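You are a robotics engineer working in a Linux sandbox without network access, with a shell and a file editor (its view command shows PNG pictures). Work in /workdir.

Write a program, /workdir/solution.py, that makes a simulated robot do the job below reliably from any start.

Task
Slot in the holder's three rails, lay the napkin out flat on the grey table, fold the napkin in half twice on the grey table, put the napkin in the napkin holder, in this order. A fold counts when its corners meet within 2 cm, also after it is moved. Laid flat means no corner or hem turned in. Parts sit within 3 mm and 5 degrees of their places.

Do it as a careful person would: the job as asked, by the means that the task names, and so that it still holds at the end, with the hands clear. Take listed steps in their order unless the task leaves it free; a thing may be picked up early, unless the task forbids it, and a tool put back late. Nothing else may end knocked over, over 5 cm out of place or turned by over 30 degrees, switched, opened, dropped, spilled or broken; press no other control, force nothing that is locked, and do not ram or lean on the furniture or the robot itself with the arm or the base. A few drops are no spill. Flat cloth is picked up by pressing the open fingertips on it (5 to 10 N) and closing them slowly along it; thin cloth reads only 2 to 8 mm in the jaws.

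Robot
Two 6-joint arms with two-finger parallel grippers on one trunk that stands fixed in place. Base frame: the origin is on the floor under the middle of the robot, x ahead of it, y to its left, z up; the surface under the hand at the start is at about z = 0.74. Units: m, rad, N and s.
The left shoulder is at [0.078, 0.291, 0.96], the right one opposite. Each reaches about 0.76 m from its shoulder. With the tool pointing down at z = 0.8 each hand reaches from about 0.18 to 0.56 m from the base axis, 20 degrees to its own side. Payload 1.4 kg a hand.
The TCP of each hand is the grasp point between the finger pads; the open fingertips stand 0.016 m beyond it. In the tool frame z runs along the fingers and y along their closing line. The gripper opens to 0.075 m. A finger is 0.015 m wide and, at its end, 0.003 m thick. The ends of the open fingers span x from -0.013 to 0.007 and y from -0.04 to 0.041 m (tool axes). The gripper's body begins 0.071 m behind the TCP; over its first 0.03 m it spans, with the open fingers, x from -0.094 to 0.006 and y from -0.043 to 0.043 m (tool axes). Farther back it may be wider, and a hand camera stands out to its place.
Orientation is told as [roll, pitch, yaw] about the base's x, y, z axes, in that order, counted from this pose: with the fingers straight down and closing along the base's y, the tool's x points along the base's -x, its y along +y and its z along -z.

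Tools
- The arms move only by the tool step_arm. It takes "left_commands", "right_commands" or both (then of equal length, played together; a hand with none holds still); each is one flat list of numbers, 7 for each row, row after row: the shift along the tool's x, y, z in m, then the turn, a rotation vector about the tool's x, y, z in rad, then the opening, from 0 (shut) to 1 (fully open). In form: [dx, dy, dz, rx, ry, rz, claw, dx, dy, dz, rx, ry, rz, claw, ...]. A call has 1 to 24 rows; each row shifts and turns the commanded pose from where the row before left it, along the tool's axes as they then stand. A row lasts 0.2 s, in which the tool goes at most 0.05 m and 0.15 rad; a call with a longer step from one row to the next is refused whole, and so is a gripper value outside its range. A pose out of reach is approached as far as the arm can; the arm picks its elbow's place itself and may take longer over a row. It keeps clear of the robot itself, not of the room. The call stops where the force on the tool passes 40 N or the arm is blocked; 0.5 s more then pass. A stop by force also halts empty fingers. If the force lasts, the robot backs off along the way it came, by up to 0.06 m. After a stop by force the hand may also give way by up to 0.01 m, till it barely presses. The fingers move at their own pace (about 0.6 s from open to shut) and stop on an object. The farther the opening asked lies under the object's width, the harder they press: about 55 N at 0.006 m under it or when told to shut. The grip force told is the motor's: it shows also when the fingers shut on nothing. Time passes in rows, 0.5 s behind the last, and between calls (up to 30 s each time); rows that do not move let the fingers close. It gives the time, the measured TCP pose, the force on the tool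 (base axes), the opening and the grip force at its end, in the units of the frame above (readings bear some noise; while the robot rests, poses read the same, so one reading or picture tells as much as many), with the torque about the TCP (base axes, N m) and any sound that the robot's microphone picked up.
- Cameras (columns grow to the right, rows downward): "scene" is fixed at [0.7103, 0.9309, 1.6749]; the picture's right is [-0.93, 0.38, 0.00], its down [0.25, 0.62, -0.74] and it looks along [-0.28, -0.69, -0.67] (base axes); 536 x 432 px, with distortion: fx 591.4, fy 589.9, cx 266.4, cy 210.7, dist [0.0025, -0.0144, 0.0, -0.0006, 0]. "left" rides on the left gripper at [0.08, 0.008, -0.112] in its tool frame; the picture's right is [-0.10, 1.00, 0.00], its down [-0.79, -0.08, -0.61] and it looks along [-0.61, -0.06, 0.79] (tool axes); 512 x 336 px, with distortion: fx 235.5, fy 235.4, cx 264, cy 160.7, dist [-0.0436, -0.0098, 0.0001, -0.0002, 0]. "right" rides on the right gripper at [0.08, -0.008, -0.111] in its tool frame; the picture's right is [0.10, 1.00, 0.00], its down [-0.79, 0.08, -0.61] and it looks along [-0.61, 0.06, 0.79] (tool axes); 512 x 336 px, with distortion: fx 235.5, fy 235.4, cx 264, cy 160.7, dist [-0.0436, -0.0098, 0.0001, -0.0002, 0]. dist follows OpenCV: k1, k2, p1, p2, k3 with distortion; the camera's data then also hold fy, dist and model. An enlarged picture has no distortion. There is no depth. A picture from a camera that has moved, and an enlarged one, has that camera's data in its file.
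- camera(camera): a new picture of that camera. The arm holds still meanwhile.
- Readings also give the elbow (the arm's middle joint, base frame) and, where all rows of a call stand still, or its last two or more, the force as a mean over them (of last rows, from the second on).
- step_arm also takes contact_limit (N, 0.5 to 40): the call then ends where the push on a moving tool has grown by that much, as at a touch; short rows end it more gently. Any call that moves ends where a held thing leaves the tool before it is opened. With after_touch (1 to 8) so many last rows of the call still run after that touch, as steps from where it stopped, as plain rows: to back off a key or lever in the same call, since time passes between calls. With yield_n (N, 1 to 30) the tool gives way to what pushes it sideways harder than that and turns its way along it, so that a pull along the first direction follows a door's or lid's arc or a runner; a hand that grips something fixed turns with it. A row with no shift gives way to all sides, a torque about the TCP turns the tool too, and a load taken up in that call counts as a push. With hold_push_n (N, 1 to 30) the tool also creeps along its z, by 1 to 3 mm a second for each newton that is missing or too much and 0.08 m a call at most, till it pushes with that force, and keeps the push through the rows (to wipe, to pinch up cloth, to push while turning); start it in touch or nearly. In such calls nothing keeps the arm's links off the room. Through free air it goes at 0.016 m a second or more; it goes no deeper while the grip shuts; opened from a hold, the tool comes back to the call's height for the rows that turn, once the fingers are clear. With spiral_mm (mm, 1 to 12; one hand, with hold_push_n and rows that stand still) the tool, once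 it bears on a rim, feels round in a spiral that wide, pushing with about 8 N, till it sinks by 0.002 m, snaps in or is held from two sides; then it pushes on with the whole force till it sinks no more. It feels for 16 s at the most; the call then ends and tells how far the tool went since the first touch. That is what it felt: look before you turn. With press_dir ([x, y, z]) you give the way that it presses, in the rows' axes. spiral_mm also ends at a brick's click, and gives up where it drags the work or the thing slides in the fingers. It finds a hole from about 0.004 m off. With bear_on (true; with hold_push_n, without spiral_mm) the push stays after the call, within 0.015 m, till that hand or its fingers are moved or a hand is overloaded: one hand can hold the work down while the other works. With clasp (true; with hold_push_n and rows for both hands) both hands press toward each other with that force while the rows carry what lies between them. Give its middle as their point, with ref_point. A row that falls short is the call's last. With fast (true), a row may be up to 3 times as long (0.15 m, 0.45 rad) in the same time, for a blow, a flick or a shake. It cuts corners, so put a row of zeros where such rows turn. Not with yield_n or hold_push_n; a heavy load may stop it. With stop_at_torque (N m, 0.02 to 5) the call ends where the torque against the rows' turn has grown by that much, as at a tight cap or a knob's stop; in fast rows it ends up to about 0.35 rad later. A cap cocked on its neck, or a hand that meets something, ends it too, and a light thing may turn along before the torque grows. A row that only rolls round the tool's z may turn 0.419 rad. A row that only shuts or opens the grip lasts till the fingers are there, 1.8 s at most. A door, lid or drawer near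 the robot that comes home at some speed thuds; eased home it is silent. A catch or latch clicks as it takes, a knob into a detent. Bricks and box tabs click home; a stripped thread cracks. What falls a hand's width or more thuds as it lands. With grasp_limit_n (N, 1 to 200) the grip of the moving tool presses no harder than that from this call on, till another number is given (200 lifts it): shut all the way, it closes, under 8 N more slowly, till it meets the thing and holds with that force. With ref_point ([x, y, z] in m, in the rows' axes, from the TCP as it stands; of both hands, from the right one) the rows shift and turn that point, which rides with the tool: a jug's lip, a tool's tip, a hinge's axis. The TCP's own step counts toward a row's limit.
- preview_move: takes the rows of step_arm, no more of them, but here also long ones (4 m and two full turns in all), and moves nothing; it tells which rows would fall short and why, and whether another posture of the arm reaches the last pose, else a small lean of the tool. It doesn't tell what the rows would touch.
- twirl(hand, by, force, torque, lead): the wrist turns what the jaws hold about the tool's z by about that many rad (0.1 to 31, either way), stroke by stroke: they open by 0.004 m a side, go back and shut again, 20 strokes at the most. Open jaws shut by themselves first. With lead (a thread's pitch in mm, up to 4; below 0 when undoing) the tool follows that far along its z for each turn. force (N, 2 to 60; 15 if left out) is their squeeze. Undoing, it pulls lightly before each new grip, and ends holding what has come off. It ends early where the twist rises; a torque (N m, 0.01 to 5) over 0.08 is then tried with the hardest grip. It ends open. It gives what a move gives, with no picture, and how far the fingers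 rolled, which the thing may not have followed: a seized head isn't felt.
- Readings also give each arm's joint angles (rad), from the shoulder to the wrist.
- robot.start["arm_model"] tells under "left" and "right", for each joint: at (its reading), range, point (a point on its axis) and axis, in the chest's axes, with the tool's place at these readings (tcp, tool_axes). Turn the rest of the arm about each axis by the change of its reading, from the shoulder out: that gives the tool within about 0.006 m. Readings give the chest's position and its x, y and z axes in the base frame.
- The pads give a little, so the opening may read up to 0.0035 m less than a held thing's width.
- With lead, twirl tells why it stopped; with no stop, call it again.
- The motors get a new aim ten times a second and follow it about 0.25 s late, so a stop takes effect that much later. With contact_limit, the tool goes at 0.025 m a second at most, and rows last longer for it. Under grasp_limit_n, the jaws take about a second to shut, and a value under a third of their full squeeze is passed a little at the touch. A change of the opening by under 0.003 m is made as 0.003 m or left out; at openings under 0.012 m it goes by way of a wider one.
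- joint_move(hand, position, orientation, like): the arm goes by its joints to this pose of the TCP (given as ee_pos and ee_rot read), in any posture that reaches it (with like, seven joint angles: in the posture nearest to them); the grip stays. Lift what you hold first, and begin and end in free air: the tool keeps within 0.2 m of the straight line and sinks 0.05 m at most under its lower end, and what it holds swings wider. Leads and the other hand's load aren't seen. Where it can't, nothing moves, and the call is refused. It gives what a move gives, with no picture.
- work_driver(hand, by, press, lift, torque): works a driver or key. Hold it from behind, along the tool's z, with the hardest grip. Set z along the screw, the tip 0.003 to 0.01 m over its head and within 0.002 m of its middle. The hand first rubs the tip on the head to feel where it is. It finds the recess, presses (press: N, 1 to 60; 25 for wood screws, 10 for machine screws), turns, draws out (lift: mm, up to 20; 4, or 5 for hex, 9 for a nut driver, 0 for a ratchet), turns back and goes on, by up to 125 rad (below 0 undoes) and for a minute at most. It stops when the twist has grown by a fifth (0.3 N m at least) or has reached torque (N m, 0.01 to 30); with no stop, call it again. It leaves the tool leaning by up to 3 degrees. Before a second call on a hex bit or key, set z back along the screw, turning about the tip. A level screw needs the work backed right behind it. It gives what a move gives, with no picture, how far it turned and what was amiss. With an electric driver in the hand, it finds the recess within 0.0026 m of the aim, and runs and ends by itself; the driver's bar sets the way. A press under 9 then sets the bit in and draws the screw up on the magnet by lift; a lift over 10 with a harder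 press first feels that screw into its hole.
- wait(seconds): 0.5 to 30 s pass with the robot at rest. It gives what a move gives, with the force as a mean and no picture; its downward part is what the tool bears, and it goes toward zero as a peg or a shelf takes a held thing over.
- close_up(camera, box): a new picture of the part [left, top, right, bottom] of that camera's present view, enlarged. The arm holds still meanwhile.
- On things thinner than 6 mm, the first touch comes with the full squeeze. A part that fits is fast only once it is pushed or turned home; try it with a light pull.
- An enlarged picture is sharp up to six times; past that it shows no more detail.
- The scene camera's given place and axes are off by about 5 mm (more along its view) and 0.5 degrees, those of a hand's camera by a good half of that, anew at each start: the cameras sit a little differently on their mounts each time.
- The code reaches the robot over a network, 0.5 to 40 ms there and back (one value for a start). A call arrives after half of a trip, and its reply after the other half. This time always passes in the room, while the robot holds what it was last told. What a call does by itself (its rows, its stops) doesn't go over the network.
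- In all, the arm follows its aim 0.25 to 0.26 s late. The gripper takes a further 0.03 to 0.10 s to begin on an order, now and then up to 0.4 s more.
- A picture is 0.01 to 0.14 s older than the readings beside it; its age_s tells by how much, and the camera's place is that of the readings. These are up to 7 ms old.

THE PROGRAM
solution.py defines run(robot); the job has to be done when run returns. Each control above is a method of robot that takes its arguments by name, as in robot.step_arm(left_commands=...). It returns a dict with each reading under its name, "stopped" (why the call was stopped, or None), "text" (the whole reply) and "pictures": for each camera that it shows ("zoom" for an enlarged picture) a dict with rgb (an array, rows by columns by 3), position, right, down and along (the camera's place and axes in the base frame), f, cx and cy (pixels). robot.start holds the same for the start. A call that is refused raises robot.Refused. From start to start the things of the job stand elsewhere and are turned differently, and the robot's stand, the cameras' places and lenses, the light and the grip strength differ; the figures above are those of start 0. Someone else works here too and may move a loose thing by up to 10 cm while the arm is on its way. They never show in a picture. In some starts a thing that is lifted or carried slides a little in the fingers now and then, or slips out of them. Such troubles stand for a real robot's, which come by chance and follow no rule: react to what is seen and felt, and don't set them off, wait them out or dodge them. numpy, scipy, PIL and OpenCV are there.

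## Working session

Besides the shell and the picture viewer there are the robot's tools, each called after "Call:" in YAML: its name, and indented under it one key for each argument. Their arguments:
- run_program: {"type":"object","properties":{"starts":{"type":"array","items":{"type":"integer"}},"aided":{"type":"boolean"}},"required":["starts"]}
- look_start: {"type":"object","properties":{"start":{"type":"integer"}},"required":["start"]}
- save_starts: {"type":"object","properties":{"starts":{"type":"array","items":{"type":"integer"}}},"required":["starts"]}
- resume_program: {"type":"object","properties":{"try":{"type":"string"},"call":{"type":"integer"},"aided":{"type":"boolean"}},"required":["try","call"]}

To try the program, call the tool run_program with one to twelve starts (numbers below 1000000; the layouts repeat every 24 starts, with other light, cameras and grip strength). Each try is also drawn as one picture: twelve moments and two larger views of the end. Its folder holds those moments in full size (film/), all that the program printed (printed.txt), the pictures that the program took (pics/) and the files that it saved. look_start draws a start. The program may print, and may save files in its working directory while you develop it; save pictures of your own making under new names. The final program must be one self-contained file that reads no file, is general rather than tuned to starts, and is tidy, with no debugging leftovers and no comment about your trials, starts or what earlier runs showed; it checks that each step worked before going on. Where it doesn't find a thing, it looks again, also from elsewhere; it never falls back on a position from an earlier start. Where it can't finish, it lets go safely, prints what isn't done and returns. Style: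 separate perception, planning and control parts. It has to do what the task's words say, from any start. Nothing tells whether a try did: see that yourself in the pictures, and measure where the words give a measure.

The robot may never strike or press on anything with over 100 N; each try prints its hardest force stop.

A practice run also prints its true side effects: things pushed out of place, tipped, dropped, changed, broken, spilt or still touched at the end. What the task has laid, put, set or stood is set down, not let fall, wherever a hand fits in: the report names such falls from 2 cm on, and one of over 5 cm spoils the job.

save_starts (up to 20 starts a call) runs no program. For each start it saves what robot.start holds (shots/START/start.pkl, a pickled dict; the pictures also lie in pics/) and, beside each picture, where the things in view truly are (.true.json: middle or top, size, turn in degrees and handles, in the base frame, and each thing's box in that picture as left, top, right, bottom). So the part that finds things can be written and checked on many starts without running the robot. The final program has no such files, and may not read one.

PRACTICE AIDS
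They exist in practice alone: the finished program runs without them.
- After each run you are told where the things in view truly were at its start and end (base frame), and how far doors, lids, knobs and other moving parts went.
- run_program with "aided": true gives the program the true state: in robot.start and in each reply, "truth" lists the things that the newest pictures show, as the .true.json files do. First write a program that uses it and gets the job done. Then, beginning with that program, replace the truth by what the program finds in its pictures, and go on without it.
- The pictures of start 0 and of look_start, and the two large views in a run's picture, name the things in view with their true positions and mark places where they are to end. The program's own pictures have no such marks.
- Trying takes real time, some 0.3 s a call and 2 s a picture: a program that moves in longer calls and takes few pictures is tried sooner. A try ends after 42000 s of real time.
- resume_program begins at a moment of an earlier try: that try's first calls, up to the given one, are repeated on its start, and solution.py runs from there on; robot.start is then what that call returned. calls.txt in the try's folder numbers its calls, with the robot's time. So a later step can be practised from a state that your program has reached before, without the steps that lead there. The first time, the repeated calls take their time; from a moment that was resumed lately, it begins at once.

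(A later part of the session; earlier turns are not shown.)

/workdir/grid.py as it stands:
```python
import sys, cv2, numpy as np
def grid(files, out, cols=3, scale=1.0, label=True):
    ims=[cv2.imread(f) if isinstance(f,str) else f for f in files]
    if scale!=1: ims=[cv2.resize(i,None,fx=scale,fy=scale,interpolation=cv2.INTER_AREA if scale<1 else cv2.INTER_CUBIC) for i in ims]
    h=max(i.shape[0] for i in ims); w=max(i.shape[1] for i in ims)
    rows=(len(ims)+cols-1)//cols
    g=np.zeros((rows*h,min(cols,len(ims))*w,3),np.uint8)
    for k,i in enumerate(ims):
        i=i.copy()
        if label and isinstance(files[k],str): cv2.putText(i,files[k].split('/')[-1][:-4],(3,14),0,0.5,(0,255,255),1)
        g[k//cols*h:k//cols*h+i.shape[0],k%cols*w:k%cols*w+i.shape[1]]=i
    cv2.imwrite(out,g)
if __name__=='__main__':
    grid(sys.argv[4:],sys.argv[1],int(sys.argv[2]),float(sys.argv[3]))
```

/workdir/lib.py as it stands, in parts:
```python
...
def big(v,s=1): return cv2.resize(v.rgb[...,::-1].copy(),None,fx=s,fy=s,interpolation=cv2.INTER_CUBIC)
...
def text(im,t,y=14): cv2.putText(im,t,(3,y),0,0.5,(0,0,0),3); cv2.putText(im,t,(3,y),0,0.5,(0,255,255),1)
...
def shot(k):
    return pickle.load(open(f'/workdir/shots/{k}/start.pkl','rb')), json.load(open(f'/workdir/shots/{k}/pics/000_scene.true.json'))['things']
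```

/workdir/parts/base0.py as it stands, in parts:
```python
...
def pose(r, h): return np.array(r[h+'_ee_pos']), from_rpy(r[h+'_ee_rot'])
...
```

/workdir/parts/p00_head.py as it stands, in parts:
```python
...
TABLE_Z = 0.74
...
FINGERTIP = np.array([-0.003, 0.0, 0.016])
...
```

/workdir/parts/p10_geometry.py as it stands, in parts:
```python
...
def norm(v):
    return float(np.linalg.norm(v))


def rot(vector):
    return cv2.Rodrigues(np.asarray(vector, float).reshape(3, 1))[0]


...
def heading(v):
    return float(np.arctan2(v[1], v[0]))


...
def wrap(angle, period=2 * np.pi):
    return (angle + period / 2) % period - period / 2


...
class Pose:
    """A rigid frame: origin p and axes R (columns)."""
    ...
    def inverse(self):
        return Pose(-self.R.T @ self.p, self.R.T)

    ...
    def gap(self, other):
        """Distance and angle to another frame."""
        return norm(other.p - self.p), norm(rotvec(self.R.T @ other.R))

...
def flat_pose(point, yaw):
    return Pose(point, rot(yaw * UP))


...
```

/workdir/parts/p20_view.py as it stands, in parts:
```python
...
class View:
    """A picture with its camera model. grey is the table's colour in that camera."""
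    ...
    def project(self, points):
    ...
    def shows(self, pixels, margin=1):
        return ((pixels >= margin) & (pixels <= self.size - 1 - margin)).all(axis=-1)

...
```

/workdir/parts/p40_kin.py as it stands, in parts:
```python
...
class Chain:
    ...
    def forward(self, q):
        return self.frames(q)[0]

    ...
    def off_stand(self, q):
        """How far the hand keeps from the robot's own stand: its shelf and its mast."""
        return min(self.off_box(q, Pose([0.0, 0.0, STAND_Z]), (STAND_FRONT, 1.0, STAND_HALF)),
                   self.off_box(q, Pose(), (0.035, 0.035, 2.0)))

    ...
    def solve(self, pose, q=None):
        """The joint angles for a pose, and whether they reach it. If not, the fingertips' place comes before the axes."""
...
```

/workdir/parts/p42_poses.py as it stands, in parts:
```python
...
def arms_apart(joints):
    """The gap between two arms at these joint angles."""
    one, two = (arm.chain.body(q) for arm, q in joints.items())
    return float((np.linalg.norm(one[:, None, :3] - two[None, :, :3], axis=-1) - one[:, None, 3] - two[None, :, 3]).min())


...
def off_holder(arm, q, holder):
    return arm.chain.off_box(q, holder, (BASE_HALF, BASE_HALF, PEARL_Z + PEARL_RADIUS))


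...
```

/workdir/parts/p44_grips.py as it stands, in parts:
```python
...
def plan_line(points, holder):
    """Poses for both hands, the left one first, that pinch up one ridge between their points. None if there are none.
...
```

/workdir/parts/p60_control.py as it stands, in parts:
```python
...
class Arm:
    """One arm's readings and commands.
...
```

```bash
cd /workdir && cat parts/p76* | head -120; cat build.py lg.sh st.py; cat lib.py
```

```text
# =============================================================================
# The job: the rails
# =============================================================================

class RailFitter:
    """Takes the rails from the table with the left hand and slots them into the holder."""

    ON_TABLE = np.array([0.015, 0.01, 0.002, 0.005, 0.005, 0.05])
    IN_HAND = np.array([0.008, 0.002, 0.001, 0.003, 0.005, 0.005])
    HOLDER_NEAR = np.array([0.008, 0.008, 0.002, 0.008, 0.008, 0.015])
    PITCH = 0.14

    def __init__(self, bench):
        self.bench, self.rig, self.arm = bench, bench.rig, bench.rig.left
        self.views, self.others = [], []

    def fit_all(self):
        for _ in range(14):
            empty = self.inspect()
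            if not empty:
                return
            rail, half = self.find_loose()
            self.others = [other for other in self.others if not same_rail(rail, other)]
            if half is LYING_HALF:
                self.stand_up(rail)
            elif self.pick(rail, RAIL_GRIP, RAIL_HALF):
                if self.on_holder(rail):
                    self.set_down(self.arm)
                else:
                    self.insert(empty[0])
        raise Halt("the rails are not all slotted in")

    def on_holder(self, rail):
        return np.abs(self.bench.holder.inverse() @ rail.p)[:2].max() < BASE_HALF + 0.008

    def inspect(self):
        """Looks at the holder. Gives the slots that hold no rail."""
        DEV['tag'] = 'inspect'  #DEV
        sights = [self.bench.look_at_holder(self.arm, yaw) for yaw in (-1.45, 0.0)]
        self.views = [view for view, _ in sights]
        self.bench.slotted = [slot.place for slot in SLOTS if all(is_seated(view, seen @ slot.place) for view, seen in sights)]
        log('INSPECT', *[(np.array([rail_offsets(view, seen @ slot.place) for slot in SLOTS]) * 1000).round(1).tolist() for view, seen in sights], 'seated', len(self.bench.slotted), 'TRUE', rails_truth())  #DEV
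        return [slot for slot in SLOTS if slot.place not in self.bench.slotted]

    def rails_in(self, view, half, on_holder):
        """Scores and poses of the rails that show on the holder or on the table, other than those that are slotted in."""
        holder = self.bench.holder
        floor = TABLE_Z + on_holder * (BASE_TOP + 0.005 * (half is RAIL_HALF))
        return [(score, rail) for score, rail in spot_rails(view, holder.p - [0.1, 0.0, 0.0], floor, half)
                if self.on_holder(rail) == on_holder
                and not any(hidden_by(holder @ place, RAIL_HALF + 0.012, view.pose.p, rail.p[None] + half * UP)[0]
                            for place in self.bench.slotted)
                and (half is LYING_HALF or fit_rail(view, rail, self.ON_TABLE) is not None)]

    def find_loose(self):
        """The rail to take next, and its half sizes as it stands or lies. Those that are astray come first."""
        bench, arm = self.bench, self.arm
        strays, doubted = [rail for view in self.views for _, rail in self.rails_in(view, RAIL_HALF, True)], []
        for shift in ((-0.2, 0.06, 0.0), (-0.2, -0.1, 0.0), (-0.1, -0.22, 0.0), (0.02, -0.1, 0.0), (-0.12, 0.18, 0.0)):
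            DEV['tag'] = 'rails'  #DEV
            pose = view_pose(arm, bench.holder.p + shift, -np.pi / 2, 0.33, 0.45)
            if pose is None:
                continue
            bench.travel({arm: pose}, JAW_TRAVEL)
            self.views.append(self.rig.look(arm.name))
            self.others = [rail for _, rail in self.rails_in(self.views[-1], RAIL_HALF, False)]
            log('RAILS', [(r.p[:2].round(3).tolist(), round(np.degrees(r.yaw))) for r in self.others], 'strays', len(strays))  #DEV
            lying = []
            if len(self.others) + len(bench.slotted) < len(SLOTS):
                lying = sorted((sighting for view in self.views for on_holder in (True, False)
                                for sighting in self.rails_in(view, LYING_HALF, on_holder)), key=lambda sighting: -sighting[0])
                log('LYING', [(r.p[:2].round(3).tolist(), round(np.degrees(r.yaw)), round(float(s), 2)) for s, r in lying])  #DEV
            for rail in strays + [rail for _, rail in lying[:4]] + sorted(self.others, key=lambda rail: -rail.p[0]):
                if not any(same_rail(rail, other) for other in doubted):
                    found = self.examine(rail)
                    if found is not None:
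                        return found
                    doubted.append(rail)
        raise Halt("a rail was not found")

    def examine(self, rail):
        """Looks down along a rail that was spotted. Gives its pose and half sizes, or None if there is none to take."""
        arm = self.arm
        DEV['tag'] = 'examine'  #DEV
        yaws = sorted((wrap(rail.yaw), wrap(rail.yaw + np.pi)), key=lambda yaw: abs(yaw + 0.3))
        poses = (view_pose(arm, np.maximum(rail.p, [NEAREST_X + 0.01, -1, 0]), yaw, 0.3, 0.35) for yaw in yaws)
        pose = next((pose for pose in poses if pose is not None), None)
        if pose is None:
            return None
        self.bench.travel({arm: pose}, JAW_TRAVEL)
        self.views.append(self.rig.look(arm.name))
        found = [(score, seen, half) for half in (RAIL_HALF, LYING_HALF) for on_holder in (True, False)
                 for score, seen in self.rails_in(self.views[-1], half, on_holder) if same_rail(rail, seen) and score > 0.62]
        log('  EXAMINE', rail.p[:2].round(3), [(r.p[:2].round(3).tolist(), round(np.degrees(r.yaw)), round(float(s), 2), 'lying' * (h is LYING_HALF)) for s, r, h in found])  #DEV
        return max(found, key=lambda sighting: sighting[0] - 10 * abs(rail.inverse() @ sighting[1].p)[1])[1:] if found else None

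    def grasp(self, arm, rail, grip, half, slack=ON_TABLE):
        """Hovers over the rail, aims by sight if it stands, and shuts the jaws on it. Tells whether they hold it."""
        rig = self.rig
        self.bench.travel({arm: backed_off(rail @ grip, 0.08)}, 3 * half[1] + 0.01)
        for back in (0.025, 0.0):
            DEV['tag'] = 'aim'  #DEV
            if half is RAIL_HALF:
                seen = fit_rail(rig.look(arm.name), rail, slack, half, (14, 6, 3))
                if seen is None: log('  aim: none', DEBUG.get('rail', [0] * 3)[2])  #DEV
                if seen is None and back > 0:
                    return False
                local = rail.inverse() @ (seen or rail)
                log('  aim', (local.p * 1000).round(1), f'{np.degrees(local.yaw):.1f}')  #DEV
                rail = rail @ flat_pose(at_height(local.p, 0.0), local.yaw)
            rig.go(arm, backed_off(rail @ grip, back), speed=0.02, settle=0.002)
        rig.move({arm: Way(opening=0.0)}, {arm: Way()})
        return arm.width > 1.2 * half[1]

    def pick(self, rail, grip, half):
        """Takes the rail and lifts it over the holder's posts. Tells whether the hand holds it."""
        arm = self.arm
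        plan = rail_grasp(arm, rail, grip)
import sys,glob,re
src=''.join(open(f).read() for f in sorted(glob.glob('/workdir/parts/p[0-9]*.py')))
if len(sys.argv)>1 and sys.argv[1]!='final':
    for a in sys.argv[1:]: src+='\n'+open(a).read()
else:
    src=''.join(l for l in src.splitlines(True) if not l.rstrip().endswith('#DEV'))
open('/workdir/solution.py','w').write(src); compile(src,'solution.py','exec'); print(len(src.splitlines()),'lines')
#!/bin/bash
for d in runs/$1; do echo "== $d"; grep -v '^    t=' $d/log.txt | grep -v '  pic\|cal chi' | cut -c1-${2:-240}; done
import sys,glob,re
for d in sorted(glob.glob('runs/'+sys.argv[1])):
    out=[]
    for l in open(d+'/log.txt'):
        if l.startswith('NAPKIN round'): out.append('\n  R'+l.split()[2]+' '+re.search(r'open (\S+)',l)[1]+' '+re.sub(r'[. ]+',',',l.split('sides [')[1].strip()[:-2]))
        elif l.startswith('GRIPS'): out.append(' G'+str([(x[1],x[2]) for x in eval(l[5:])]).replace(' ',''))
        elif l.startswith('NAPKIN hang'): w=l.split(); out.append(f' span{w[3]} {"away" if w[5]=="True" else "toward"}')
        elif l.startswith('  widths'): out.append(' w'+'/'.join(f'{v*1000:.0f}' for v in eval(l[8:l.index('}')+1]).values()))
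        elif l.startswith(('TOW','SHORT','TAKE','FIX','FOLD','DONE')): out.append(' '+l.split()[0])
        elif 'TEXT' in l and 'left the tool' not in l: out.append(' !'+('body' if 'body' in l else 'other' if 'other arm' in l else 'blocked' if 'blocked' in l else 'force' if 'force' in l else 'joint'))
    print(d[5:],''.join(out))
import glob,pickle,json,sys,time,os
src=''.join(open(f).read() for f in sorted(glob.glob('/workdir/parts/p[0-9]*.py')))
exec(compile(src,'all_parts','exec'))
from grid import grid
np.set_printoptions(precision=4, suppress=True, linewidth=170)
def big(v,s=1): return cv2.resize(v.rgb[...,::-1].copy(),None,fx=s,fy=s,interpolation=cv2.INTER_CUBIC)
def dots(im,P,col,s=1,r=1):
    for p in np.reshape(P,(-1,2)): cv2.circle(im,tuple((((p+.5)*s-.5)*16).astype(int)),int(r*16),col,-1,cv2.LINE_AA,4)
def text(im,t,y=14): cv2.putText(im,t,(3,y),0,0.5,(0,0,0),3); cv2.putText(im,t,(3,y),0,0.5,(0,255,255),1)
def load(f):
    d=pickle.load(open(f,'rb')); d['pic']['rgb']=cv2.imdecode(d['pic']['rgb'],1)[...,::-1].copy(); d['view']=View(d['pic'],d['grey']); d['file']=f
    d['pose']={h:Pose(d['r'][h+'_ee_pos'],Rotation.from_euler('xyz',d['r'][h+'_ee_rot']).as_matrix()@FINGERS_DOWN) for h in HANDS}
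    if 'cal' in d: d['view'].pose=Pose(*d['cal']); d['pose']={h:Pose(*d['tools'][h]) for h in HANDS}
    if d['cam']!='scene': d['view'].mark_fingers(d['pose'][d['cam']],d['r'][d['cam']+'_gripper_width'])
    if 'fingers' in d: d['view'].fingers=np.unpackbits(d['fingers']).reshape(d['view'].light.shape)>0
    return d
def recs(run): return [load(f) for f in sorted(glob.glob(f'/workdir/runs/{run}/rec/*.pkl'))]
def shot(k):
    return pickle.load(open(f'/workdir/shots/{k}/start.pkl','rb')), json.load(open(f'/workdir/shots/{k}/pics/000_scene.true.json'))['things']
```

```bash
cd /workdir && cat parts/p76* | sed -n 120,229p; cat sheet.py plan.py; df -h . | tail -1; du -sh runs
```

```text
        plan = rail_grasp(arm, rail, grip)
        if plan is None or not self.grasp(arm, *plan, half):
            return False
        self.rig.move({arm: Way(arm.goal.shifted(0.015 * UP))}, {arm: Way(arm.goal.shifted(0.062 * UP))}, speed=0.02)
        if arm.width < 1.2 * half[1]: log('  LOST', arm.width)  #DEV
        return arm.width > 1.2 * half[1]

    def set_down(self, arm):
        """Stands the rail that the arm holds on a bare patch of the table."""
        rig = self.rig
        place = bare_place(self.views, self.bench.holder, self.others, [arm, self.arm])
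        if place is None:
            raise Halt("there is no room to stand a rail on the table")
        log('SET DOWN', place.p, place.yaw)  #DEV
        self.bench.travel({arm: backed_off(place @ RAIL_GRIP, 0.07)})
        rig.move({arm: Way(backed_off(place @ RAIL_GRIP, 0.02))}, {arm: Way(backed_off(place @ RAIL_GRIP, -0.004), push=-2 * UP)},
                 speed=0.01, free=False)
        self.release(arm)

    def release(self, arm, opening=0.021, nudge=None):
        """Opens the jaws and draws them off. On the way, a fingertip tips a leaning rail upright along nudge."""
        arm.stay()
        self.rig.move({arm: Way(opening=opening)}, {arm: Way()}, speed=0.008, free=False)
        if nudge is not None:
            raised = backed_off(arm.goal, 0.008)
            pushed = raised.turned(0.08 * np.cross(nudge, UP), raised @ FINGERTIP).shifted(0.011 * nudge)
            self.rig.move({arm: Way(raised)}, {arm: Way(pushed)}, {arm: Way()}, speed=0.004, free=False)
        self.rig.move({arm: Way(backed_off(arm.goal, 0.02))}, {arm: Way(backed_off(arm.goal, 0.07))}, speed=0.02)

    def stand_up(self, rail):
        """Takes a rail that lies on its side, and hands it to the right hand, which stands it upright."""
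        giver, taker = self.arm, self.rig.right
        grip = next((grip for grip in LYING_GRIPS if rail_grasp(giver, rail, grip)), None)
        if grip is None or not self.pick(rail, grip, LYING_HALF):
            return
        offer = tip_pose([0.42, 0.03, TABLE_Z + 0.09], tool_axes(0.0, (0.0, -np.pi / 4)))
        self.bench.travel({giver: offer @ LYING_GRIPS[0].inverse() @ grip}, settle=0.002)
        held = giver.pose @ grip.inverse()
        held = held.turned(-np.sign(held.R[2, 1]) * np.pi / 2 * held.R[:, 0])
        if giver.width > 0.015 and self.grasp(taker, held, RAIL_GRIP, RAIL_HALF, self.ON_TABLE * [0, 1, 1, 1, 1, 1]):
            self.release(giver, 0.04)
            self.bench.rest([giver])
            self.set_down(taker)
        elif giver.width > 0.015:
            self.bench.rest([taker])
            self.set_down(giver)
        self.bench.rest([taker])

    def sight(self, slot, hold):
        """From close over the slot: the tool's pose in the held rail's axes, and the holder's pose. None for one not seen."""
        bench, arm = self.bench, self.arm
        view = self.rig.look(arm.name)
        rail = fit_rail(view, arm.pose @ Pose([hold.p[0], *RAIL_GRIP.p[1:]], RAIL_GRIP.R).inverse(), self.IN_HAND)
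        rails = [rail or arm.pose @ hold.inverse()] + [bench.holder @ place for place in bench.slotted]
        seen, agree, _ = fit_holder(view, bench.holder, self.HOLDER_NEAR, (7, 4, 2), rails, [slot.pearl])
        log('  hold', 'not seen' if rail is None else (((rail.inverse() @ arm.pose).p - RAIL_GRIP.p) * 1000).round(1), f'w {arm.width} holder', slot.name, f'agree {agree}', (bench.holder.error_to(seen) * 1000).round(1)); rail_truth(rails[0], seen)  #DEV
        return rail and rail.inverse() @ arm.pose, seen if agree >= 20 else None

    def insert(self, slot):
        """Tips the held rail into the slot's mouth, one end after the other, and lets it slide down.

        Where that goes wrong, it stands the rail on the table again."""
        bench, rig, arm = self.bench, self.rig, self.arm
        hold, holder, sighted = RAIL_GRIP, bench.holder, [False, False]
        roll = slot.entry_roll(arm, holder, hold)
        side = np.sign(roll)

        def way(*where, push=(0.0, 0.0, 0.0)):
            return {arm: Way(holder @ slot.rail_at(*where) @ hold, push=(holder @ slot.place).R @ (np.array(push) * [1, side, 1]))}

        def astray(height):
            rail = (holder @ slot.place).inverse() @ arm.pose @ hold.inverse()
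            log('  STATE', slot.name, height, (rail.p * 1000).round(1), np.degrees(rotvec(rail.R)).round(1), rig.reply['left_wrist_force'], arm.width)  #DEV
            return abs(rail.p[1]) + RAIL_HALF[0] * abs(rail.yaw) > 0.009 or rail.p[2] > height

        above = way(roll, self.PITCH, -0.003, 0.0, 0.036, -0.003)
        yaws = [tool_yaw(pose) for pose in (arm.goal, above[arm].pose)]
        if np.ptp(yaws) > 2:
            rig.go(arm, carry_pose((arm.tip + above[arm].pose @ FINGERTIP) / 2 + 0.01 * UP, np.mean(yaws)), speed=0.03)
        rig.move(above, speed=0.03)
        for height in (0.018, 0.016):
            DEV['tag'] = 'over'  #DEV
            if arm.width < 0.007:
                log('  LOST', arm.width)  #DEV
                return
            seen = self.sight(slot, hold)
            hold, holder, sighted = seen[0] or hold, seen[1] or holder, np.logical_or(sighted, [part is not None for part in seen])
            rig.move(way(roll, self.PITCH, -0.006, 0.0, height, -0.003), speed=0.012, settle=0.0013)
        if all(sighted):
            rig.move(way(roll, self.PITCH, -0.006, 0.0, 0.010, -0.003),
                     way(roll, self.PITCH, 0.001, 0.0, 0.001, -0.003, push=(1, 0, 0)),
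                     way(roll, self.PITCH, 0.002, 0.001, -0.004, -0.005, push=(1.5, 0, -1)),
                     way(roll, self.PITCH, 0.003, 0.008, -0.006, -0.014, push=(2, 2, -1)), speed=0.004, free=False)
            rig.move(way(roll, -0.005, 0.004, 0.007, -0.006, -0.011, push=(2, 0.5, -1)), speed=0.004, free=False)
            rig.move(way(roll, -0.015, 0.002, 0.008, -0.007, 0.007, push=(0.5, 1.5, -2)), speed=0.003, free=False)
            DEV['tag'] = 'wedged'  #DEV
            seen = self.sight(slot, hold)
            hold, holder = seen[0] or hold, seen[1] or holder
            upright = slot.reached(arm, holder, hold, 0.04 * side, -0.01)
            if not astray(0.024):
                if upright:
                    rig.move(way(0.02 * side, -0.01, 0.001, 0.008, -0.008, 0.002, push=(0, 1, -3)),
                             way(0.02 * side, 0.0, 0.0, 0.006, -0.0195, push=(0, 0, -4)), speed=0.005, free=False)
                if not upright or not astray(0.011):
                    self.release(arm, nudge=None if upright else -side * (holder @ slot.place).R[:, 1])
                    bench.slotted.append(slot.place)
                    return
        arm.stay()
        rig.go(arm, arm.goal.shifted(0.05 * UP), speed=0.012)
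        self.set_down(arm)
# python3 sheet.py run cols scale [first last | cam= | tag=] : contact sheet of recorded pictures
from lib import *
runs=sorted(glob.glob('/workdir/runs/'+sys.argv[1])); cols=int(sys.argv[2]); sc=float(sys.argv[3]); sel=sys.argv[4:]
os.system('rm -f view/a.png'); ims=[]
for run in runs:
    for f in sorted(glob.glob(run+'/rec/*.pkl')):
        n=int(f[-7:-4]); d=pickle.load(open(f,'rb')); ok=True
        for s in sel:
            if s.startswith('cam='): ok&=d['cam'] in s[4:].split(',')
            elif s.startswith('tag='): ok&=any(d['tag'].startswith(t) for t in s[4:].split(','))
            elif '-' in s: a,b=s.split('-'); ok&=int(a)<=n<=int(b)
            else: ok&=n in map(int,s.split(','))
        if not ok: continue
        im=cv2.imdecode(d['pic']['rgb'],1); im=cv2.resize(im,None,fx=sc,fy=sc,interpolation=cv2.INTER_AREA if sc<1 else cv2.INTER_CUBIC)
        text(im,f"{run.split('start')[-1]}:{n} {d['cam'][0]} {d['tag']}"); ims.append(im)
grid(ims,'view/a.png',cols); print(len(ims))
# python3 plan.py runglob tagprefix [cols] : top-down mosaics of the surveys
from lib import *
import itertools
os.system('rm -f view/a.png'); ims=[]; cols=int(sys.argv[3]) if len(sys.argv)>3 else 4; cell=float(sys.argv[4]) if len(sys.argv)>4 else .0015
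for run in sorted(sum([glob.glob('runs/'+g) for g in sys.argv[1].split(',')],[])):
    R=[]
    for f in sorted(glob.glob(run+'/rec/*.pkl')):
        d=pickle.load(open(f,'rb'))
        if d['cam']!='scene' and any(d['tag'].startswith(t) for t in sys.argv[2].split(',')): R.append((int(f[-7:-4]),d['tag'],f))
    groups=[]
    for n,t,f in R:
        if groups and groups[-1][-1][1]==t and n-groups[-1][-1][0]<=1: groups[-1].append((n,t,f))
        else: groups.append([(n,t,f)])
    for g in groups:
        D=[load(f) for _,_,f in g]; S=[Sight(d['view']) for d in D]; ko=np.zeros(TABLE_CHART.shape,bool); n=Napkin(S)
        c=n.centre if n.found else np.array([.42,-.1,0]); ch=Chart(c-.24,c+.24,cell); P=ch.points(TABLE_Z+.001)
        best=np.full(ch.shape,np.inf); im=np.zeros(ch.shape+(3,),np.uint8)
        for d in D:
            v=d['view']; px=v.project(P); dist=np.linalg.norm(P-v.pose.p,axis=-1); dist[~v.shows(px)|(v.sample(v.fingers,px)>0)|((P-v.pose.p)@v.pose.R[:,2]<.6*dist)]=np.inf
            m=dist<best; best[m]=dist[m]; im[m]=np.dstack([v.sample(v.rgb[...,k],px) for k in (2,1,0)])[m]
        im=np.clip(im*(150/max(np.median(im[np.isfinite(best)]),60)),0,255).astype(np.uint8)
        T=[t for d in D for t in (d['truth'] or []) if t['name']=='napkin']
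        if T:
            for p in np.array(T[0]['own_corners']): dots(im,ch.index(p)[::-1],(0,255,0),1,2)
        im=im[::-1,::-1].copy(); text(im,f"{run.split('start')[-1]}:{g[0][0]} {g[0][1]} {T[0]['lies_open'] if T else ''}"); ims.append(im)
grid(ims,'view/a.png',cols); print(len(ims))
/dev/vda        252G  3.3G   78G   4% /
1.7G	runs
```

```bash
cd /workdir && ls runs | tr '\n' ' ' | cut -c1-3000; ./lg.sh '031*' | grep 'NAPKIN round\|GRIPS\|==\|TOW\|TAKE' | cut -c1-170
```

```text
003_start12 003_start18 005_start18 006_start13 006_start18 006_start3 006_start7 007_start12 007_start13 007_start18 007_start19 008_start4 008_start5 009_start18 009_start19 009_start2 009_start22 009_start3 009_start4 010_start25 010_start30 010_start31 010_start38 010_start41 010_start42 011_start24 011_start29 011_start30 011_start31 011_start33 011_start34 011_start35 011_start38 011_start39 011_start41 011_start44 011_start47 012_start24 012_start30 012_start31 012_start34 012_start41 012_start44 013_start41 014_start2 014_start3 015_start41 016_start41 017_start24 017_start30 017_start31 017_start34 017_start41 017_start44 018_start24 019_start24 020_start24 021_start24 021_start25 021_start30 021_start31 021_start34 021_start39 021_start41 021_start44 022_start24 022_start30 022_start34 022_start45 023_start24 023_start27 023_start30 023_start31 023_start34 023_start45 024_start49 024_start51 024_start54 024_start55 024_start58 024_start63 024_start65 024_start69 025_start49 025_start51 025_start54 025_start58 025_start63 025_start69 026_start58 026_start63 026_start69 026_start72 026_start79 026_start83 026_start85 026_start89 027_start69 027_start73 027_start83 027_start87 027_start93 028_start24 029_start24 030_start24 031_start31 032_start24 033_start24 034_start24 035_start24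 036_start24 037_start24 038_start24 
== runs/031_start31
NAPKIN round 0 open 0.34 top 0.8 [[411, -120, 741], [461, -184, 754], [333, -252, 746], [279, -39, 741]] sides [155.  82. 145. 220.]
GRIPS [([0.296, -0.041], 1.1, 0.0), ([0.295, -0.285], 1.5, 0.21)] finish
NAPKIN round 1 open 0.9 top 0.757 [[582, 53, 748], [587, -271, 741], [320, -277, 741], [262, 33, 756]] sides [321. 324. 267. 316.]
```

```bash
cd /workdir && python3 plan.py '031*' s 3 .001; ./lg.sh '031*' | tail -30
```

```text
4
== runs/031_start31
NAPKIN round 0 open 0.34 top 0.8 [[411, -120, 741], [461, -184, 754], [333, -252, 746], [279, -39, 741]] sides [155.  82. 145. 220.]
SHEET area 0.0362 [0.2891 0.3141] [115.429  110.3729 103.0788 101.8364]
CHECKPOINT r0 call 31
GRIPS [([0.296, -0.041], 1.1, 0.0), ([0.295, -0.285], 1.5, 0.21)] finish
  re-aim left [-5. -6.  0.] 1.1 -> 1.1
  re-aim right [-2.  8.  0.] 1.5 -> 1.5
  pressed left [-1.7 -0.9  6.2] tilt -0.5
  pressed right [ 1.8 -2.8  8.3] tilt 0.7
  widths {'left': 0.0017, 'right': 0.0021} 0.05
  stretch 0.195 reached 0.193 0.0017 0.0021
  stretch 0.210 reached 0.208 0.0017 0.0021
  stretch 0.225 reached 0.225 0.0017 0.002
  stretch 0.240 reached 0.238 0.0017 0.002
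  stretch 0.255 reached 0.251 0.0017 0.002
  stretch 0.270 reached 0.268 0.0017 0.002
  stretch 0.285 reached 0.281 0.0017 0.002
NAPKIN hang span 0.285 yaws [-1.59  1.43] open 0.13 top 1.053 [[635, 6, 776], [656, -273, 810], [638, -287, 1014], [619, 23, 1001]] sides [226. 282. 205. 311.]
NAPKIN round 1 open 0.9 top 0.757 [[582, 53, 748], [587, -271, 741], [320, -277, 741], [262, 33, 756]] sides [321. 324. 267. 316.]
SHEET area 0.1047 [0.3111 0.3226] [10.3294  5.3044  4.3294  3.7664]
CHECKPOINT r1 call 69
```

```bash
cd /workdir && for r in 020 028 032 037 038; do ./lg.sh "${r}*" | grep 'NAPKIN\|==' | cut -c1-190; done
```

```text
== runs/020_start24
NAPKIN begin open 0.87 top 0.754 [[360, 77, 741], [624, 71, 741], [624, -245, 742], [371, -234, 741]] sides [311. 264. 316. 253.]
NAPKIN hang open 0.12 top 1.131 [[642, 92, 1087], [676, 77, 845], [652, -237, 836], [635, -232, 1121]] sides [326. 245. 315. 286.]
NAPKIN shaken open 0.11 top 1.113 [[645, 97, 1075], [673, 90, 830], [648, -227, 816], [638, -230, 1102]] sides [328. 247. 318. 286.]
NAPKIN end open 0.98 top 0.756 [[241, 97, 743], [566, 93, 753], [576, -228, 749], [277, -232, 741]] sides [331. 325. 321. 299.]
== runs/028_start24
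NAPKIN flat open 0.98 top 0.756 [[241, 97, 743], [566, 93, 753], [576, -228, 749], [277, -232, 741]] sides [331. 325. 321. 299.]
NAPKIN pinched open 0.87 top 0.768 [[262, 100, 744], [547, 94, 753], [559, -228, 744], [279, -233, 741]] sides [333. 285. 322. 280.]
NAPKIN lifted open 0.09 top 0.917 [[402, 102, 750], [439, 89, 764], [439, -226, 754], [423, -228, 762]] sides [331.  42. 315.  18.]
NAPKIN laid open 0.47 top 0.768 [[471, 95, 741], [463, 85, 757], [458, -229, 743], [429, -222, 741]] sides [320.  20. 314.  30.]
NAPKIN folded open 0.49 top 0.76 [[471, 95, 741], [463, 85, 757], [459, -229, 743], [429, -222, 741]] sides [320.  20. 314.  31.]
== runs/032_start24
NAPKIN flat open 0.98 top 0.756 [[241, 97, 743], [566, 93, 753], [576, -228, 749], [277, -232, 741]] sides [331. 325. 321. 299.]
NAPKIN pinched open 0.87 top 0.768 [[265, 104, 744], [548, 93, 753], [551, -231, 744], [276, -228, 741]] sides [332. 283. 324. 275.]
NAPKIN lifted open 0.14 top 0.919 [[609, -5, 756], [629, -48, 772], [484, -328, 777], [441, -289, 745]] sides [330.  50. 315.  66.]
NAPKIN laid open 0.49 top 0.767 [[583, 0, 741], [567, -20, 755], [412, -301, 752], [391, -246, 741]] sides [312.  29. 321.  60.]
NAPKIN folded open 0.5 top 0.76 [[583, 0, 741], [567, -20, 755], [411, -301, 753], [391, -246, 741]] sides [312.  29. 321.  60.]
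NAPKIN pinched open 0.45 top 0.775 [[573, -4, 741], [554, -34, 754], [407, -278, 747], [394, -224, 741]] sides [284.  38. 285.  56.]
NAPKIN lifted open 0.15 top 0.919 [[537, -2, 741], [562, -166, 754], [503, -179, 752], [481, -23, 741]] sides [ 60. 166.  60. 158.]
NAPKIN laid open 0.28 top 0.798 [[537, -3, 741], [503, -188, 753], [500, -187, 741], [464, -18, 741]] sides [ 75. 188.  12. 173.]
NAPKIN folded open 0.29 top 0.796 [[537, -3, 741], [504, -189, 753], [502, -188, 741], [464, -18, 741]] sides [ 75. 189.  12. 174.]
== runs/037_start24
NAPKIN folded open 0.5 top 0.76 [[583, 0, 741], [567, -20, 755], [411, -301, 753], [391, -246, 741]] sides [312.  29. 321.  60.]
NAPKIN pinched open 0.38 top 0.785 [[555, -12, 741], [544, -55, 754], [430, -263, 741], [405, -201, 741]] sides [241.  46. 238.  67.]
NAPKIN lifted open 0.08 top 0.915 [[394, -304, 741], [397, -307, 778], [383, -358, 765], [408, -334, 780]] sides [51. 37. 54. 38.]
NAPKIN laid open 0.23 top 0.781 [[404, -277, 741], [407, -281, 741], [396, -318, 749], [420, -311, 749]] sides [38.  5. 39. 25.]
NAPKIN folded open 0.26 top 0.772 [[388, -253, 741], [392, -258, 740], [372, -292, 752], [395, -291, 750]] sides [40.  6. 41. 23.]
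== runs/038_start24
NAPKIN folded open 0.26 top 0.77 [[386, -263, 741], [391, -257, 741], [378, -290, 760], [401, -288, 755]] sides [32.  8. 40. 24.]
NAPKIN taken open 0.23 top 0.779 [[381, -285, 741], [396, -260, 740], [385, -296, 750], [406, -292, 754]] sides [29. 29. 39. 22.]
NAPKIN lifted open 0.08 top 0.909 [[644, 221, 749], [650, 254, 752], [637, 191, 766], [646, 201, 756]] sides [21. 34. 66. 17.]
NAPKIN laid open 0.21 top 0.795 [[636, 219, 750], [623, 218, 771], [615, 199, 749], [621, 200, 749]] sides [24. 25. 30.  6.]
NAPKIN end open 0.24 top 0.788 [[638, 218, 749], [627, 220, 770], [614, 199, 749], [621, 200, 749]] sides [25. 24. 32.  7.]
```

View /workdir/view/a.png

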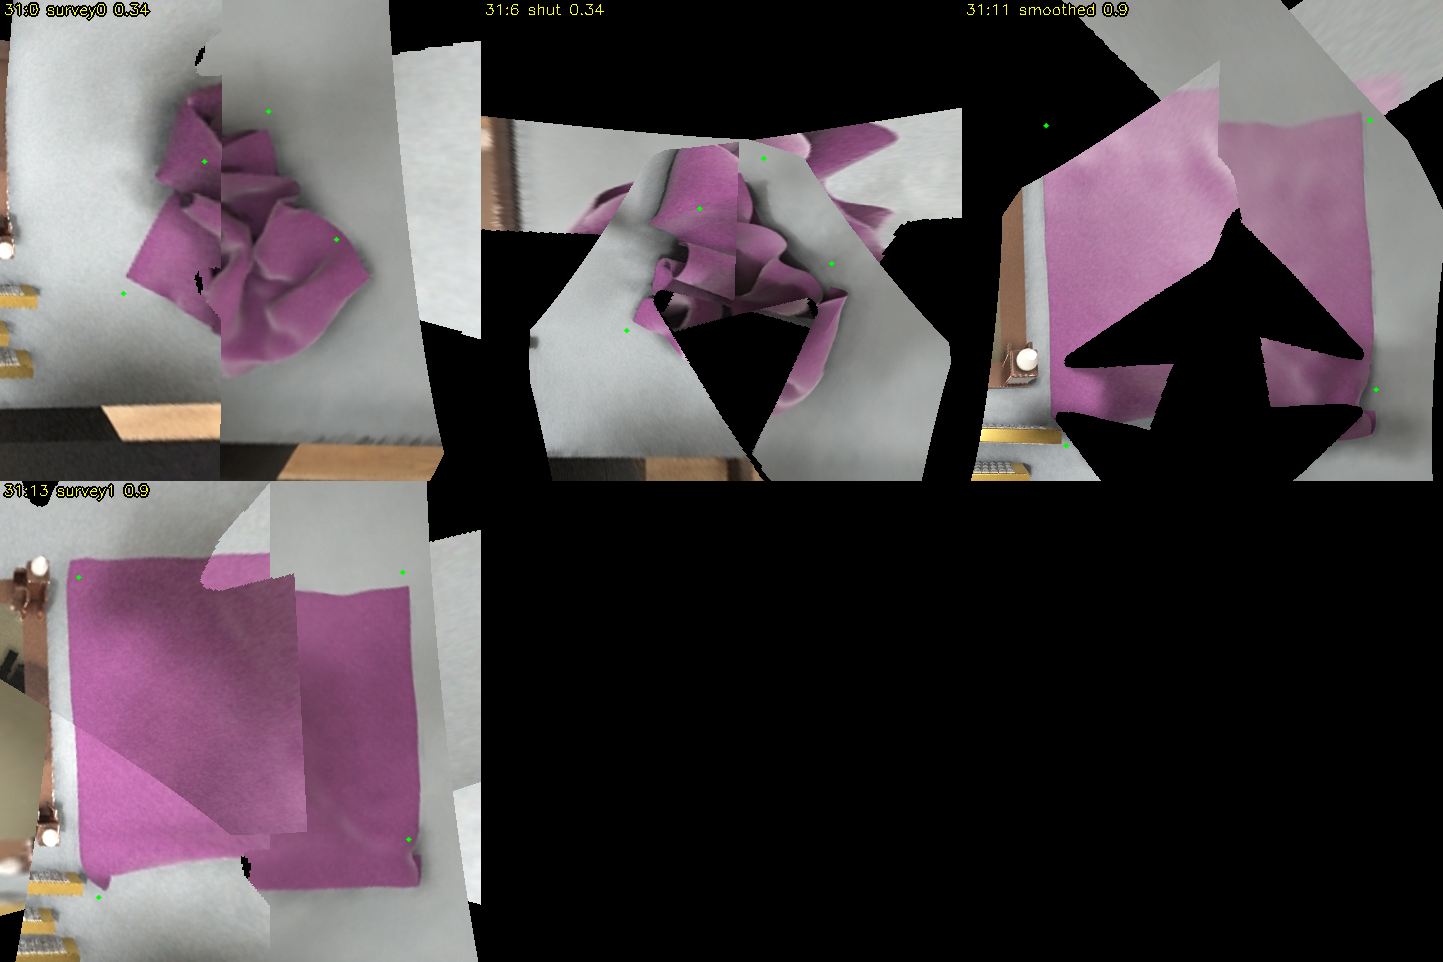

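```bash
cd /workdir && ls shots | tr '\n' ' '; cat > t19.py <<'E'
from lib import *
ims=[]
for k in sorted(int(s) for s in os.listdir('shots')):
    s,t=shot(k); v=View(s['pictures']['scene'])
    H=[x for x in t if x['name']=='napkin holder' and 'centre' in x][0]['centre']
    P=np.array([[x,H[1]-.162-y,TABLE_Z] for x,y in((.25,0),(.62,0),(.62,.36),(.25,.36))])
    px=v.project(P); print(k,v.pose.p.round(2),v.pose.R[:,2].round(2),v.focal[0].round(),v.shows(px).all(), np.linalg.norm(P.mean(0)-v.pose.p).round(2))
    if k<12:
        im=big(v); cv2.polylines(im,[px.astype(np.int32)],True,(0,255,0)); text(im,str(k)); ims.append(cv2.resize(im,None,fx=.75,fy=.75,interpolation=cv2.INTER_AREA))
grid(ims,'view/a.png',4)
E
python3 t19.py
```

```text
0 1 10 11 12 13 14 15 16 17 18 19 2 20 21 22 23 3 4 5 6 7 8 9 0 [0.71 0.93 1.67] [-0.28 -0.69 -0.67] 591.0 True 1.41
1 [0.55 0.69 1.55] [-0.22 -0.59 -0.78] 500.0 True 1.09
2 [0.51 0.64 1.63] [-0.21 -0.59 -0.78] 530.0 True 1.18
3 [ 0.73 -0.45  1.43] [-0.45  0.56 -0.69] 464.0 False 0.85
4 [ 0.73 -0.62  1.37] [-0.39  0.67 -0.63] 472.0 True 0.85
5 [ 0.83 -0.32  1.56] [-0.49  0.36 -0.79] 416.0 True 0.93
6 [ 0.72 -0.71  1.37] [-0.41  0.66 -0.62] 460.0 False 0.83
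7 [0.52 0.82 1.74] [-0.24 -0.64 -0.73] 591.0 True 1.39
8 [0.68 0.29 1.6 ] [-0.38 -0.39 -0.84] 512.0 True 1.01
9 [0.48 0.65 1.45] [-0.17 -0.7  -0.69] 476.0 True 1.06
10 [ 0.73 -0.38  1.55] [-0.48  0.37 -0.8 ] 426.0 False 0.88Traceback (most recent call last):
  File "/workdir/t19.py", line 5, in <module>
    H=[x for x in t if x['name']=='napkin holder' and 'centre' in x][0]['centre']
      ~~~~~~~~~~~~~~~~~~~~~~~~~~~~~~~~~~~~~~~~~~~~~~~~~~~~~~~~~~~~~~^^^
IndexError: list index out of range
```

```bash
cd /workdir && cat > t19.py <<'E'
from lib import *
HY=[.255,.305,.205,.305,.205,.205,.105,.205,.155,.205,.155,.255,.255,.155,.305,.155,.205,.255,.205,.205,.205,.155,.205,.155]
ims=[]
for k in range(24):
    s,t=shot(k); v=View(s['pictures']['scene'])
    P=np.array([[x,HY[k]-.162-y,TABLE_Z] for x,y in((.25,0),(.61,0),(.61,.34),(.25,.34))])
    px=v.project(P)
    im=big(v); cv2.polylines(im,[px.astype(np.int32)],True,(0,255,0),2); im=cv2.resize(im,None,fx=.5,fy=.5,interpolation=cv2.INTER_AREA); text(im,str(k)); ims.append(im)
grid(ims,'view/a.png',6)
E
python3 t19.py
```

```text
(no output)
```

View /workdir/view/a.png

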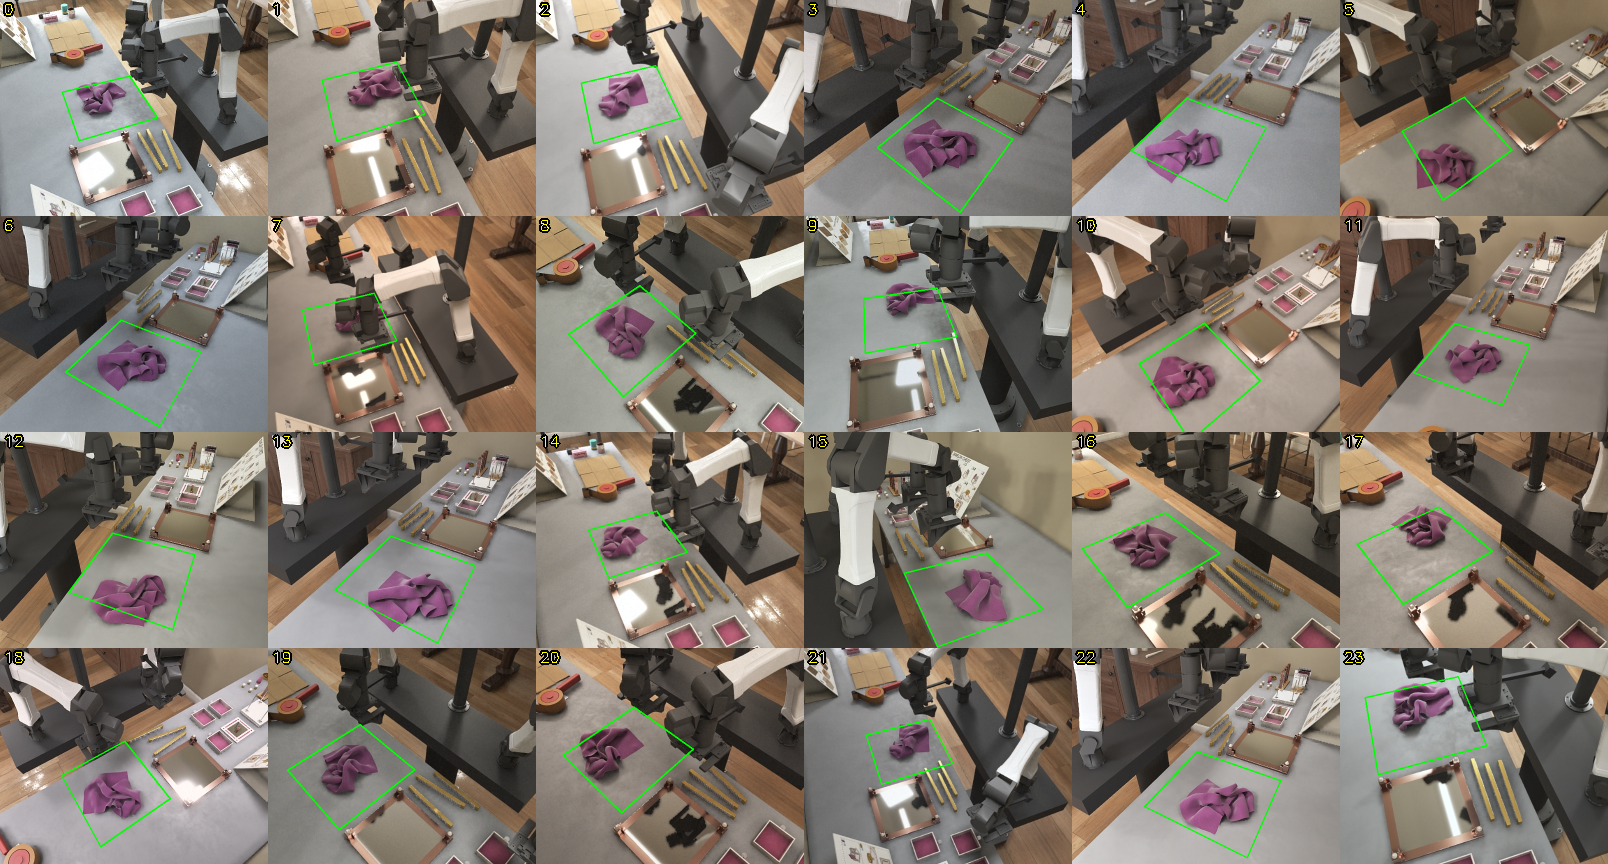

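```bash
cd /workdir && cat > t20.py <<'E'
from lib import *
s,t=shot(0); L,R=Arm('left',s),Arm('right',s)
HALF=.164
def stations(crease,bite,T=.6):
    free=HALF-bite
    st=lambda b,h,t: crease@Pose([bite+b,0,h],rot([0,-t*T,0]))
    return [st(free+.045,free+.04,.6),st(free+.045,free+.015,.6),st(free-.025,free-.025,.6),st(.012,.025,1),st(-.003,.012,1),st(-bite-.01,.022,1),st(-bite-.02,.08,.6)]
def check(poses,crease,bite,holder):
    tips=[p@FINGERTIP for p in poses.values()]
    across=heading(tips[0]-tips[1])+np.pi/2
    line=flat_pose(np.mean(tips,0),crease.yaw+wrap(across-crease.yaw,np.pi))
    out=[]
    for f in stations(crease,bite):
        qs={}; e=[]
        for a,p in poses.items():
            P=f@line.inverse()@p; q,_=a.chain.solve(P); qs[a]=q; g=a.chain.forward(q)
            e.append([norm(g@FINGERTIP-P@FINGERTIP),g.gap(P)[1],-a.chain.off_stand(q),-off_holder(a,q,holder)])
        out.append(np.r_[np.max(e,0),-arms_apart(qs)])
    return np.max(out,0)*[1,1,-1,-1,-1]
for H in ((.49,.105),(.54,.155),(.44,.155),(.54,.205),(.54,.305)):
    holder=flat_pose([*H,TABLE_Z],0)
    for yaw in (-.2,-.3,-.45):
      for x in (.40,.425):
        y=min(H[1]-.145-(.165*np.cos(yaw)-.0825*np.sin(yaw)),-.12)
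        half=flat_pose([x,y,TABLE_Z],yaw); crease=half@Pose([-.0825,0,0])
        yc=H[1]-.162-.165
        p1=plan_line({L:np.array([.43,yc+.147,TABLE_Z]),R:np.array([.43,yc-.147,TABLE_Z])},holder)
        p2=plan_line({L:half@[-.0625,0,0],R:half@[.0425,0,0]},holder)
        print(H,yaw,x,round(y,3),'F1',check(p1,crease,.028,holder).round(3) if p1 else None,'minx',round((half@[-.0825,-.165,0])[0],3),
          'F2',[round(float(np.arccos(-p.R[2,2])),1) for p in p2.values()] if p2 else None, check(p2,flat_pose([.34,min(H[1]-.26,-.05),TABLE_Z],0),.037,holder).round(3) if p2 else '')
E
python3 t20.py
```

```text
(0.49, 0.105) -0.2 0.4 -0.218 F1 [0.    0.207 0.03  0.008 0.121] minx 0.286 F2 None 
(0.49, 0.105) -0.2 0.425 -0.218 F1 [0.    0.277 0.041 0.    0.125] minx 0.311 F2 None 
(0.49, 0.105) -0.3 0.4 -0.222 F1 [ 0.     0.275  0.02  -0.     0.12 ] minx 0.272 F2 [0.6, 0.3] [0.    0.    0.055 0.01  0.032]
(0.49, 0.105) -0.3 0.425 -0.222 F1 [ 0.     0.348  0.025 -0.001  0.125] minx 0.297 F2 [0.6, 0.3] [0.    0.    0.055 0.01  0.032]
(0.49, 0.105) -0.45 0.4 -0.224 F1 [ 0.     0.376  0.004 -0.005  0.123] minx 0.254 F2 [0.6, 0.3] [0.    0.    0.055 0.01  0.032]
(0.49, 0.105) -0.45 0.425 -0.224 F1 [ 0.     0.455  0.01  -0.008  0.126] minx 0.279 F2 [0.6, 0.3] [0.    0.    0.055 0.01  0.032]
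(0.54, 0.155) -0.2 0.4 -0.168 F1 [0.    0.179 0.022 0.033 0.081] minx 0.286 F2 None 
(0.54, 0.155) -0.2 0.425 -0.168 F1 [0.    0.246 0.039 0.021 0.088] minx 0.311 F2 None 
(0.54, 0.155) -0.3 0.4 -0.172 F1 [0.    0.229 0.009 0.027 0.088] minx 0.272 F2 [0.6, 0.3] [0.    0.    0.055 0.047 0.032]
(0.54, 0.155) -0.3 0.425 -0.172 F1 [0.    0.297 0.024 0.019 0.092] minx 0.297 F2 [0.6, 0.3] [0.    0.    0.055 0.047 0.032]
(0.54, 0.155) -0.45 0.4 -0.174 F1 [0.    0.299 0.004 0.02  0.096] minx 0.254 F2 [0.6, 0.3] [0.    0.    0.055 0.047 0.032]
(0.54, 0.155) -0.45 0.425 -0.174 F1 [0.    0.371 0.01  0.009 0.099] minx 0.279 F2 [0.6, 0.3] [0.    0.    0.055 0.047 0.032]
(0.44, 0.155) -0.2 0.4 -0.168 F1 [0.    0.179 0.022 0.009 0.081] minx 0.286 F2 None 
(0.44, 0.155) -0.2 0.425 -0.168 F1 [0.    0.246 0.039 0.009 0.088] minx 0.311 F2 None 
(0.44, 0.155) -0.3 0.4 -0.172 F1 [0.    0.229 0.009 0.005 0.088] minx 0.272 F2 [0.6, 0.3] [ 0.     0.     0.055 -0.005  0.032]
(0.44, 0.155) -0.3 0.425 -0.172 F1 [0.    0.297 0.024 0.005 0.092] minx 0.297 F2 [0.6, 0.3] [ 0.     0.     0.055 -0.005  0.032]
(0.44, 0.155) -0.45 0.4 -0.174 F1 [ 0.     0.299  0.004 -0.001  0.096] minx 0.254 F2 [0.6, 0.3] [ 0.     0.     0.055 -0.005  0.032]
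(0.44, 0.155) -0.45 0.425 -0.174 F1 [ 0.     0.371  0.01  -0.001  0.099] minx 0.279 F2 [0.6, 0.3] [ 0.     0.     0.055 -0.005  0.032]
(0.54, 0.205) -0.2 0.4 -0.12 F1 [0.    0.066 0.019 0.035 0.083] minx 0.286 F2 None 
(0.54, 0.205) -0.2 0.425 -0.12 F1 [0.    0.136 0.039 0.023 0.088] minx 0.311 F2 None 
(0.54, 0.205) -0.3 0.4 -0.122 F1 [0.    0.11  0.009 0.027 0.089] minx 0.272 F2 [0.6, 0.3] [0.    0.014 0.055 0.047 0.032]
(0.54, 0.205) -0.3 0.425 -0.122 F1 [0.    0.181 0.024 0.019 0.093] minx 0.297 F2 None 
(0.54, 0.205) -0.45 0.4 -0.124 F1 [0.    0.177 0.004 0.02  0.099] minx 0.254 F2 [0.6, 0.3] [0.    0.014 0.055 0.047 0.032]
(0.54, 0.205) -0.45 0.425 -0.124 F1 [0.    0.249 0.01  0.009 0.102] minx 0.279 F2 [0.6, 0.3] [0.    0.014 0.055 0.047 0.032]
(0.54, 0.305) -0.2 0.4 -0.12 F1 [0.    0.066 0.019 0.111 0.083] minx 0.286 F2 None 
(0.54, 0.305) -0.2 0.425 -0.12 F1 [0.    0.136 0.039 0.095 0.088] minx 0.311 F2 None 
(0.54, 0.305) -0.3 0.4 -0.12 F1 [0.    0.105 0.009 0.091 0.089] minx 0.272 F2 [0.6, 0.3] [0.    0.028 0.055 0.052 0.032]
(0.54, 0.305) -0.3 0.425 -0.12 F1 [0.    0.176 0.024 0.077 0.093] minx 0.297 F2 None 
(0.54, 0.305) -0.45 0.4 -0.12 F1 [0.    0.166 0.004 0.068 0.1  ] minx 0.254 F2 [0.6, 0.3] [0.    0.028 0.055 0.052 0.032]
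(0.54, 0.305) -0.45 0.425 -0.12 F1 [0.    0.239 0.01  0.062 0.102] minx 0.279 F2 [0.6, 0.3] [0.    0.028 0.055 0.052 0.032]
```

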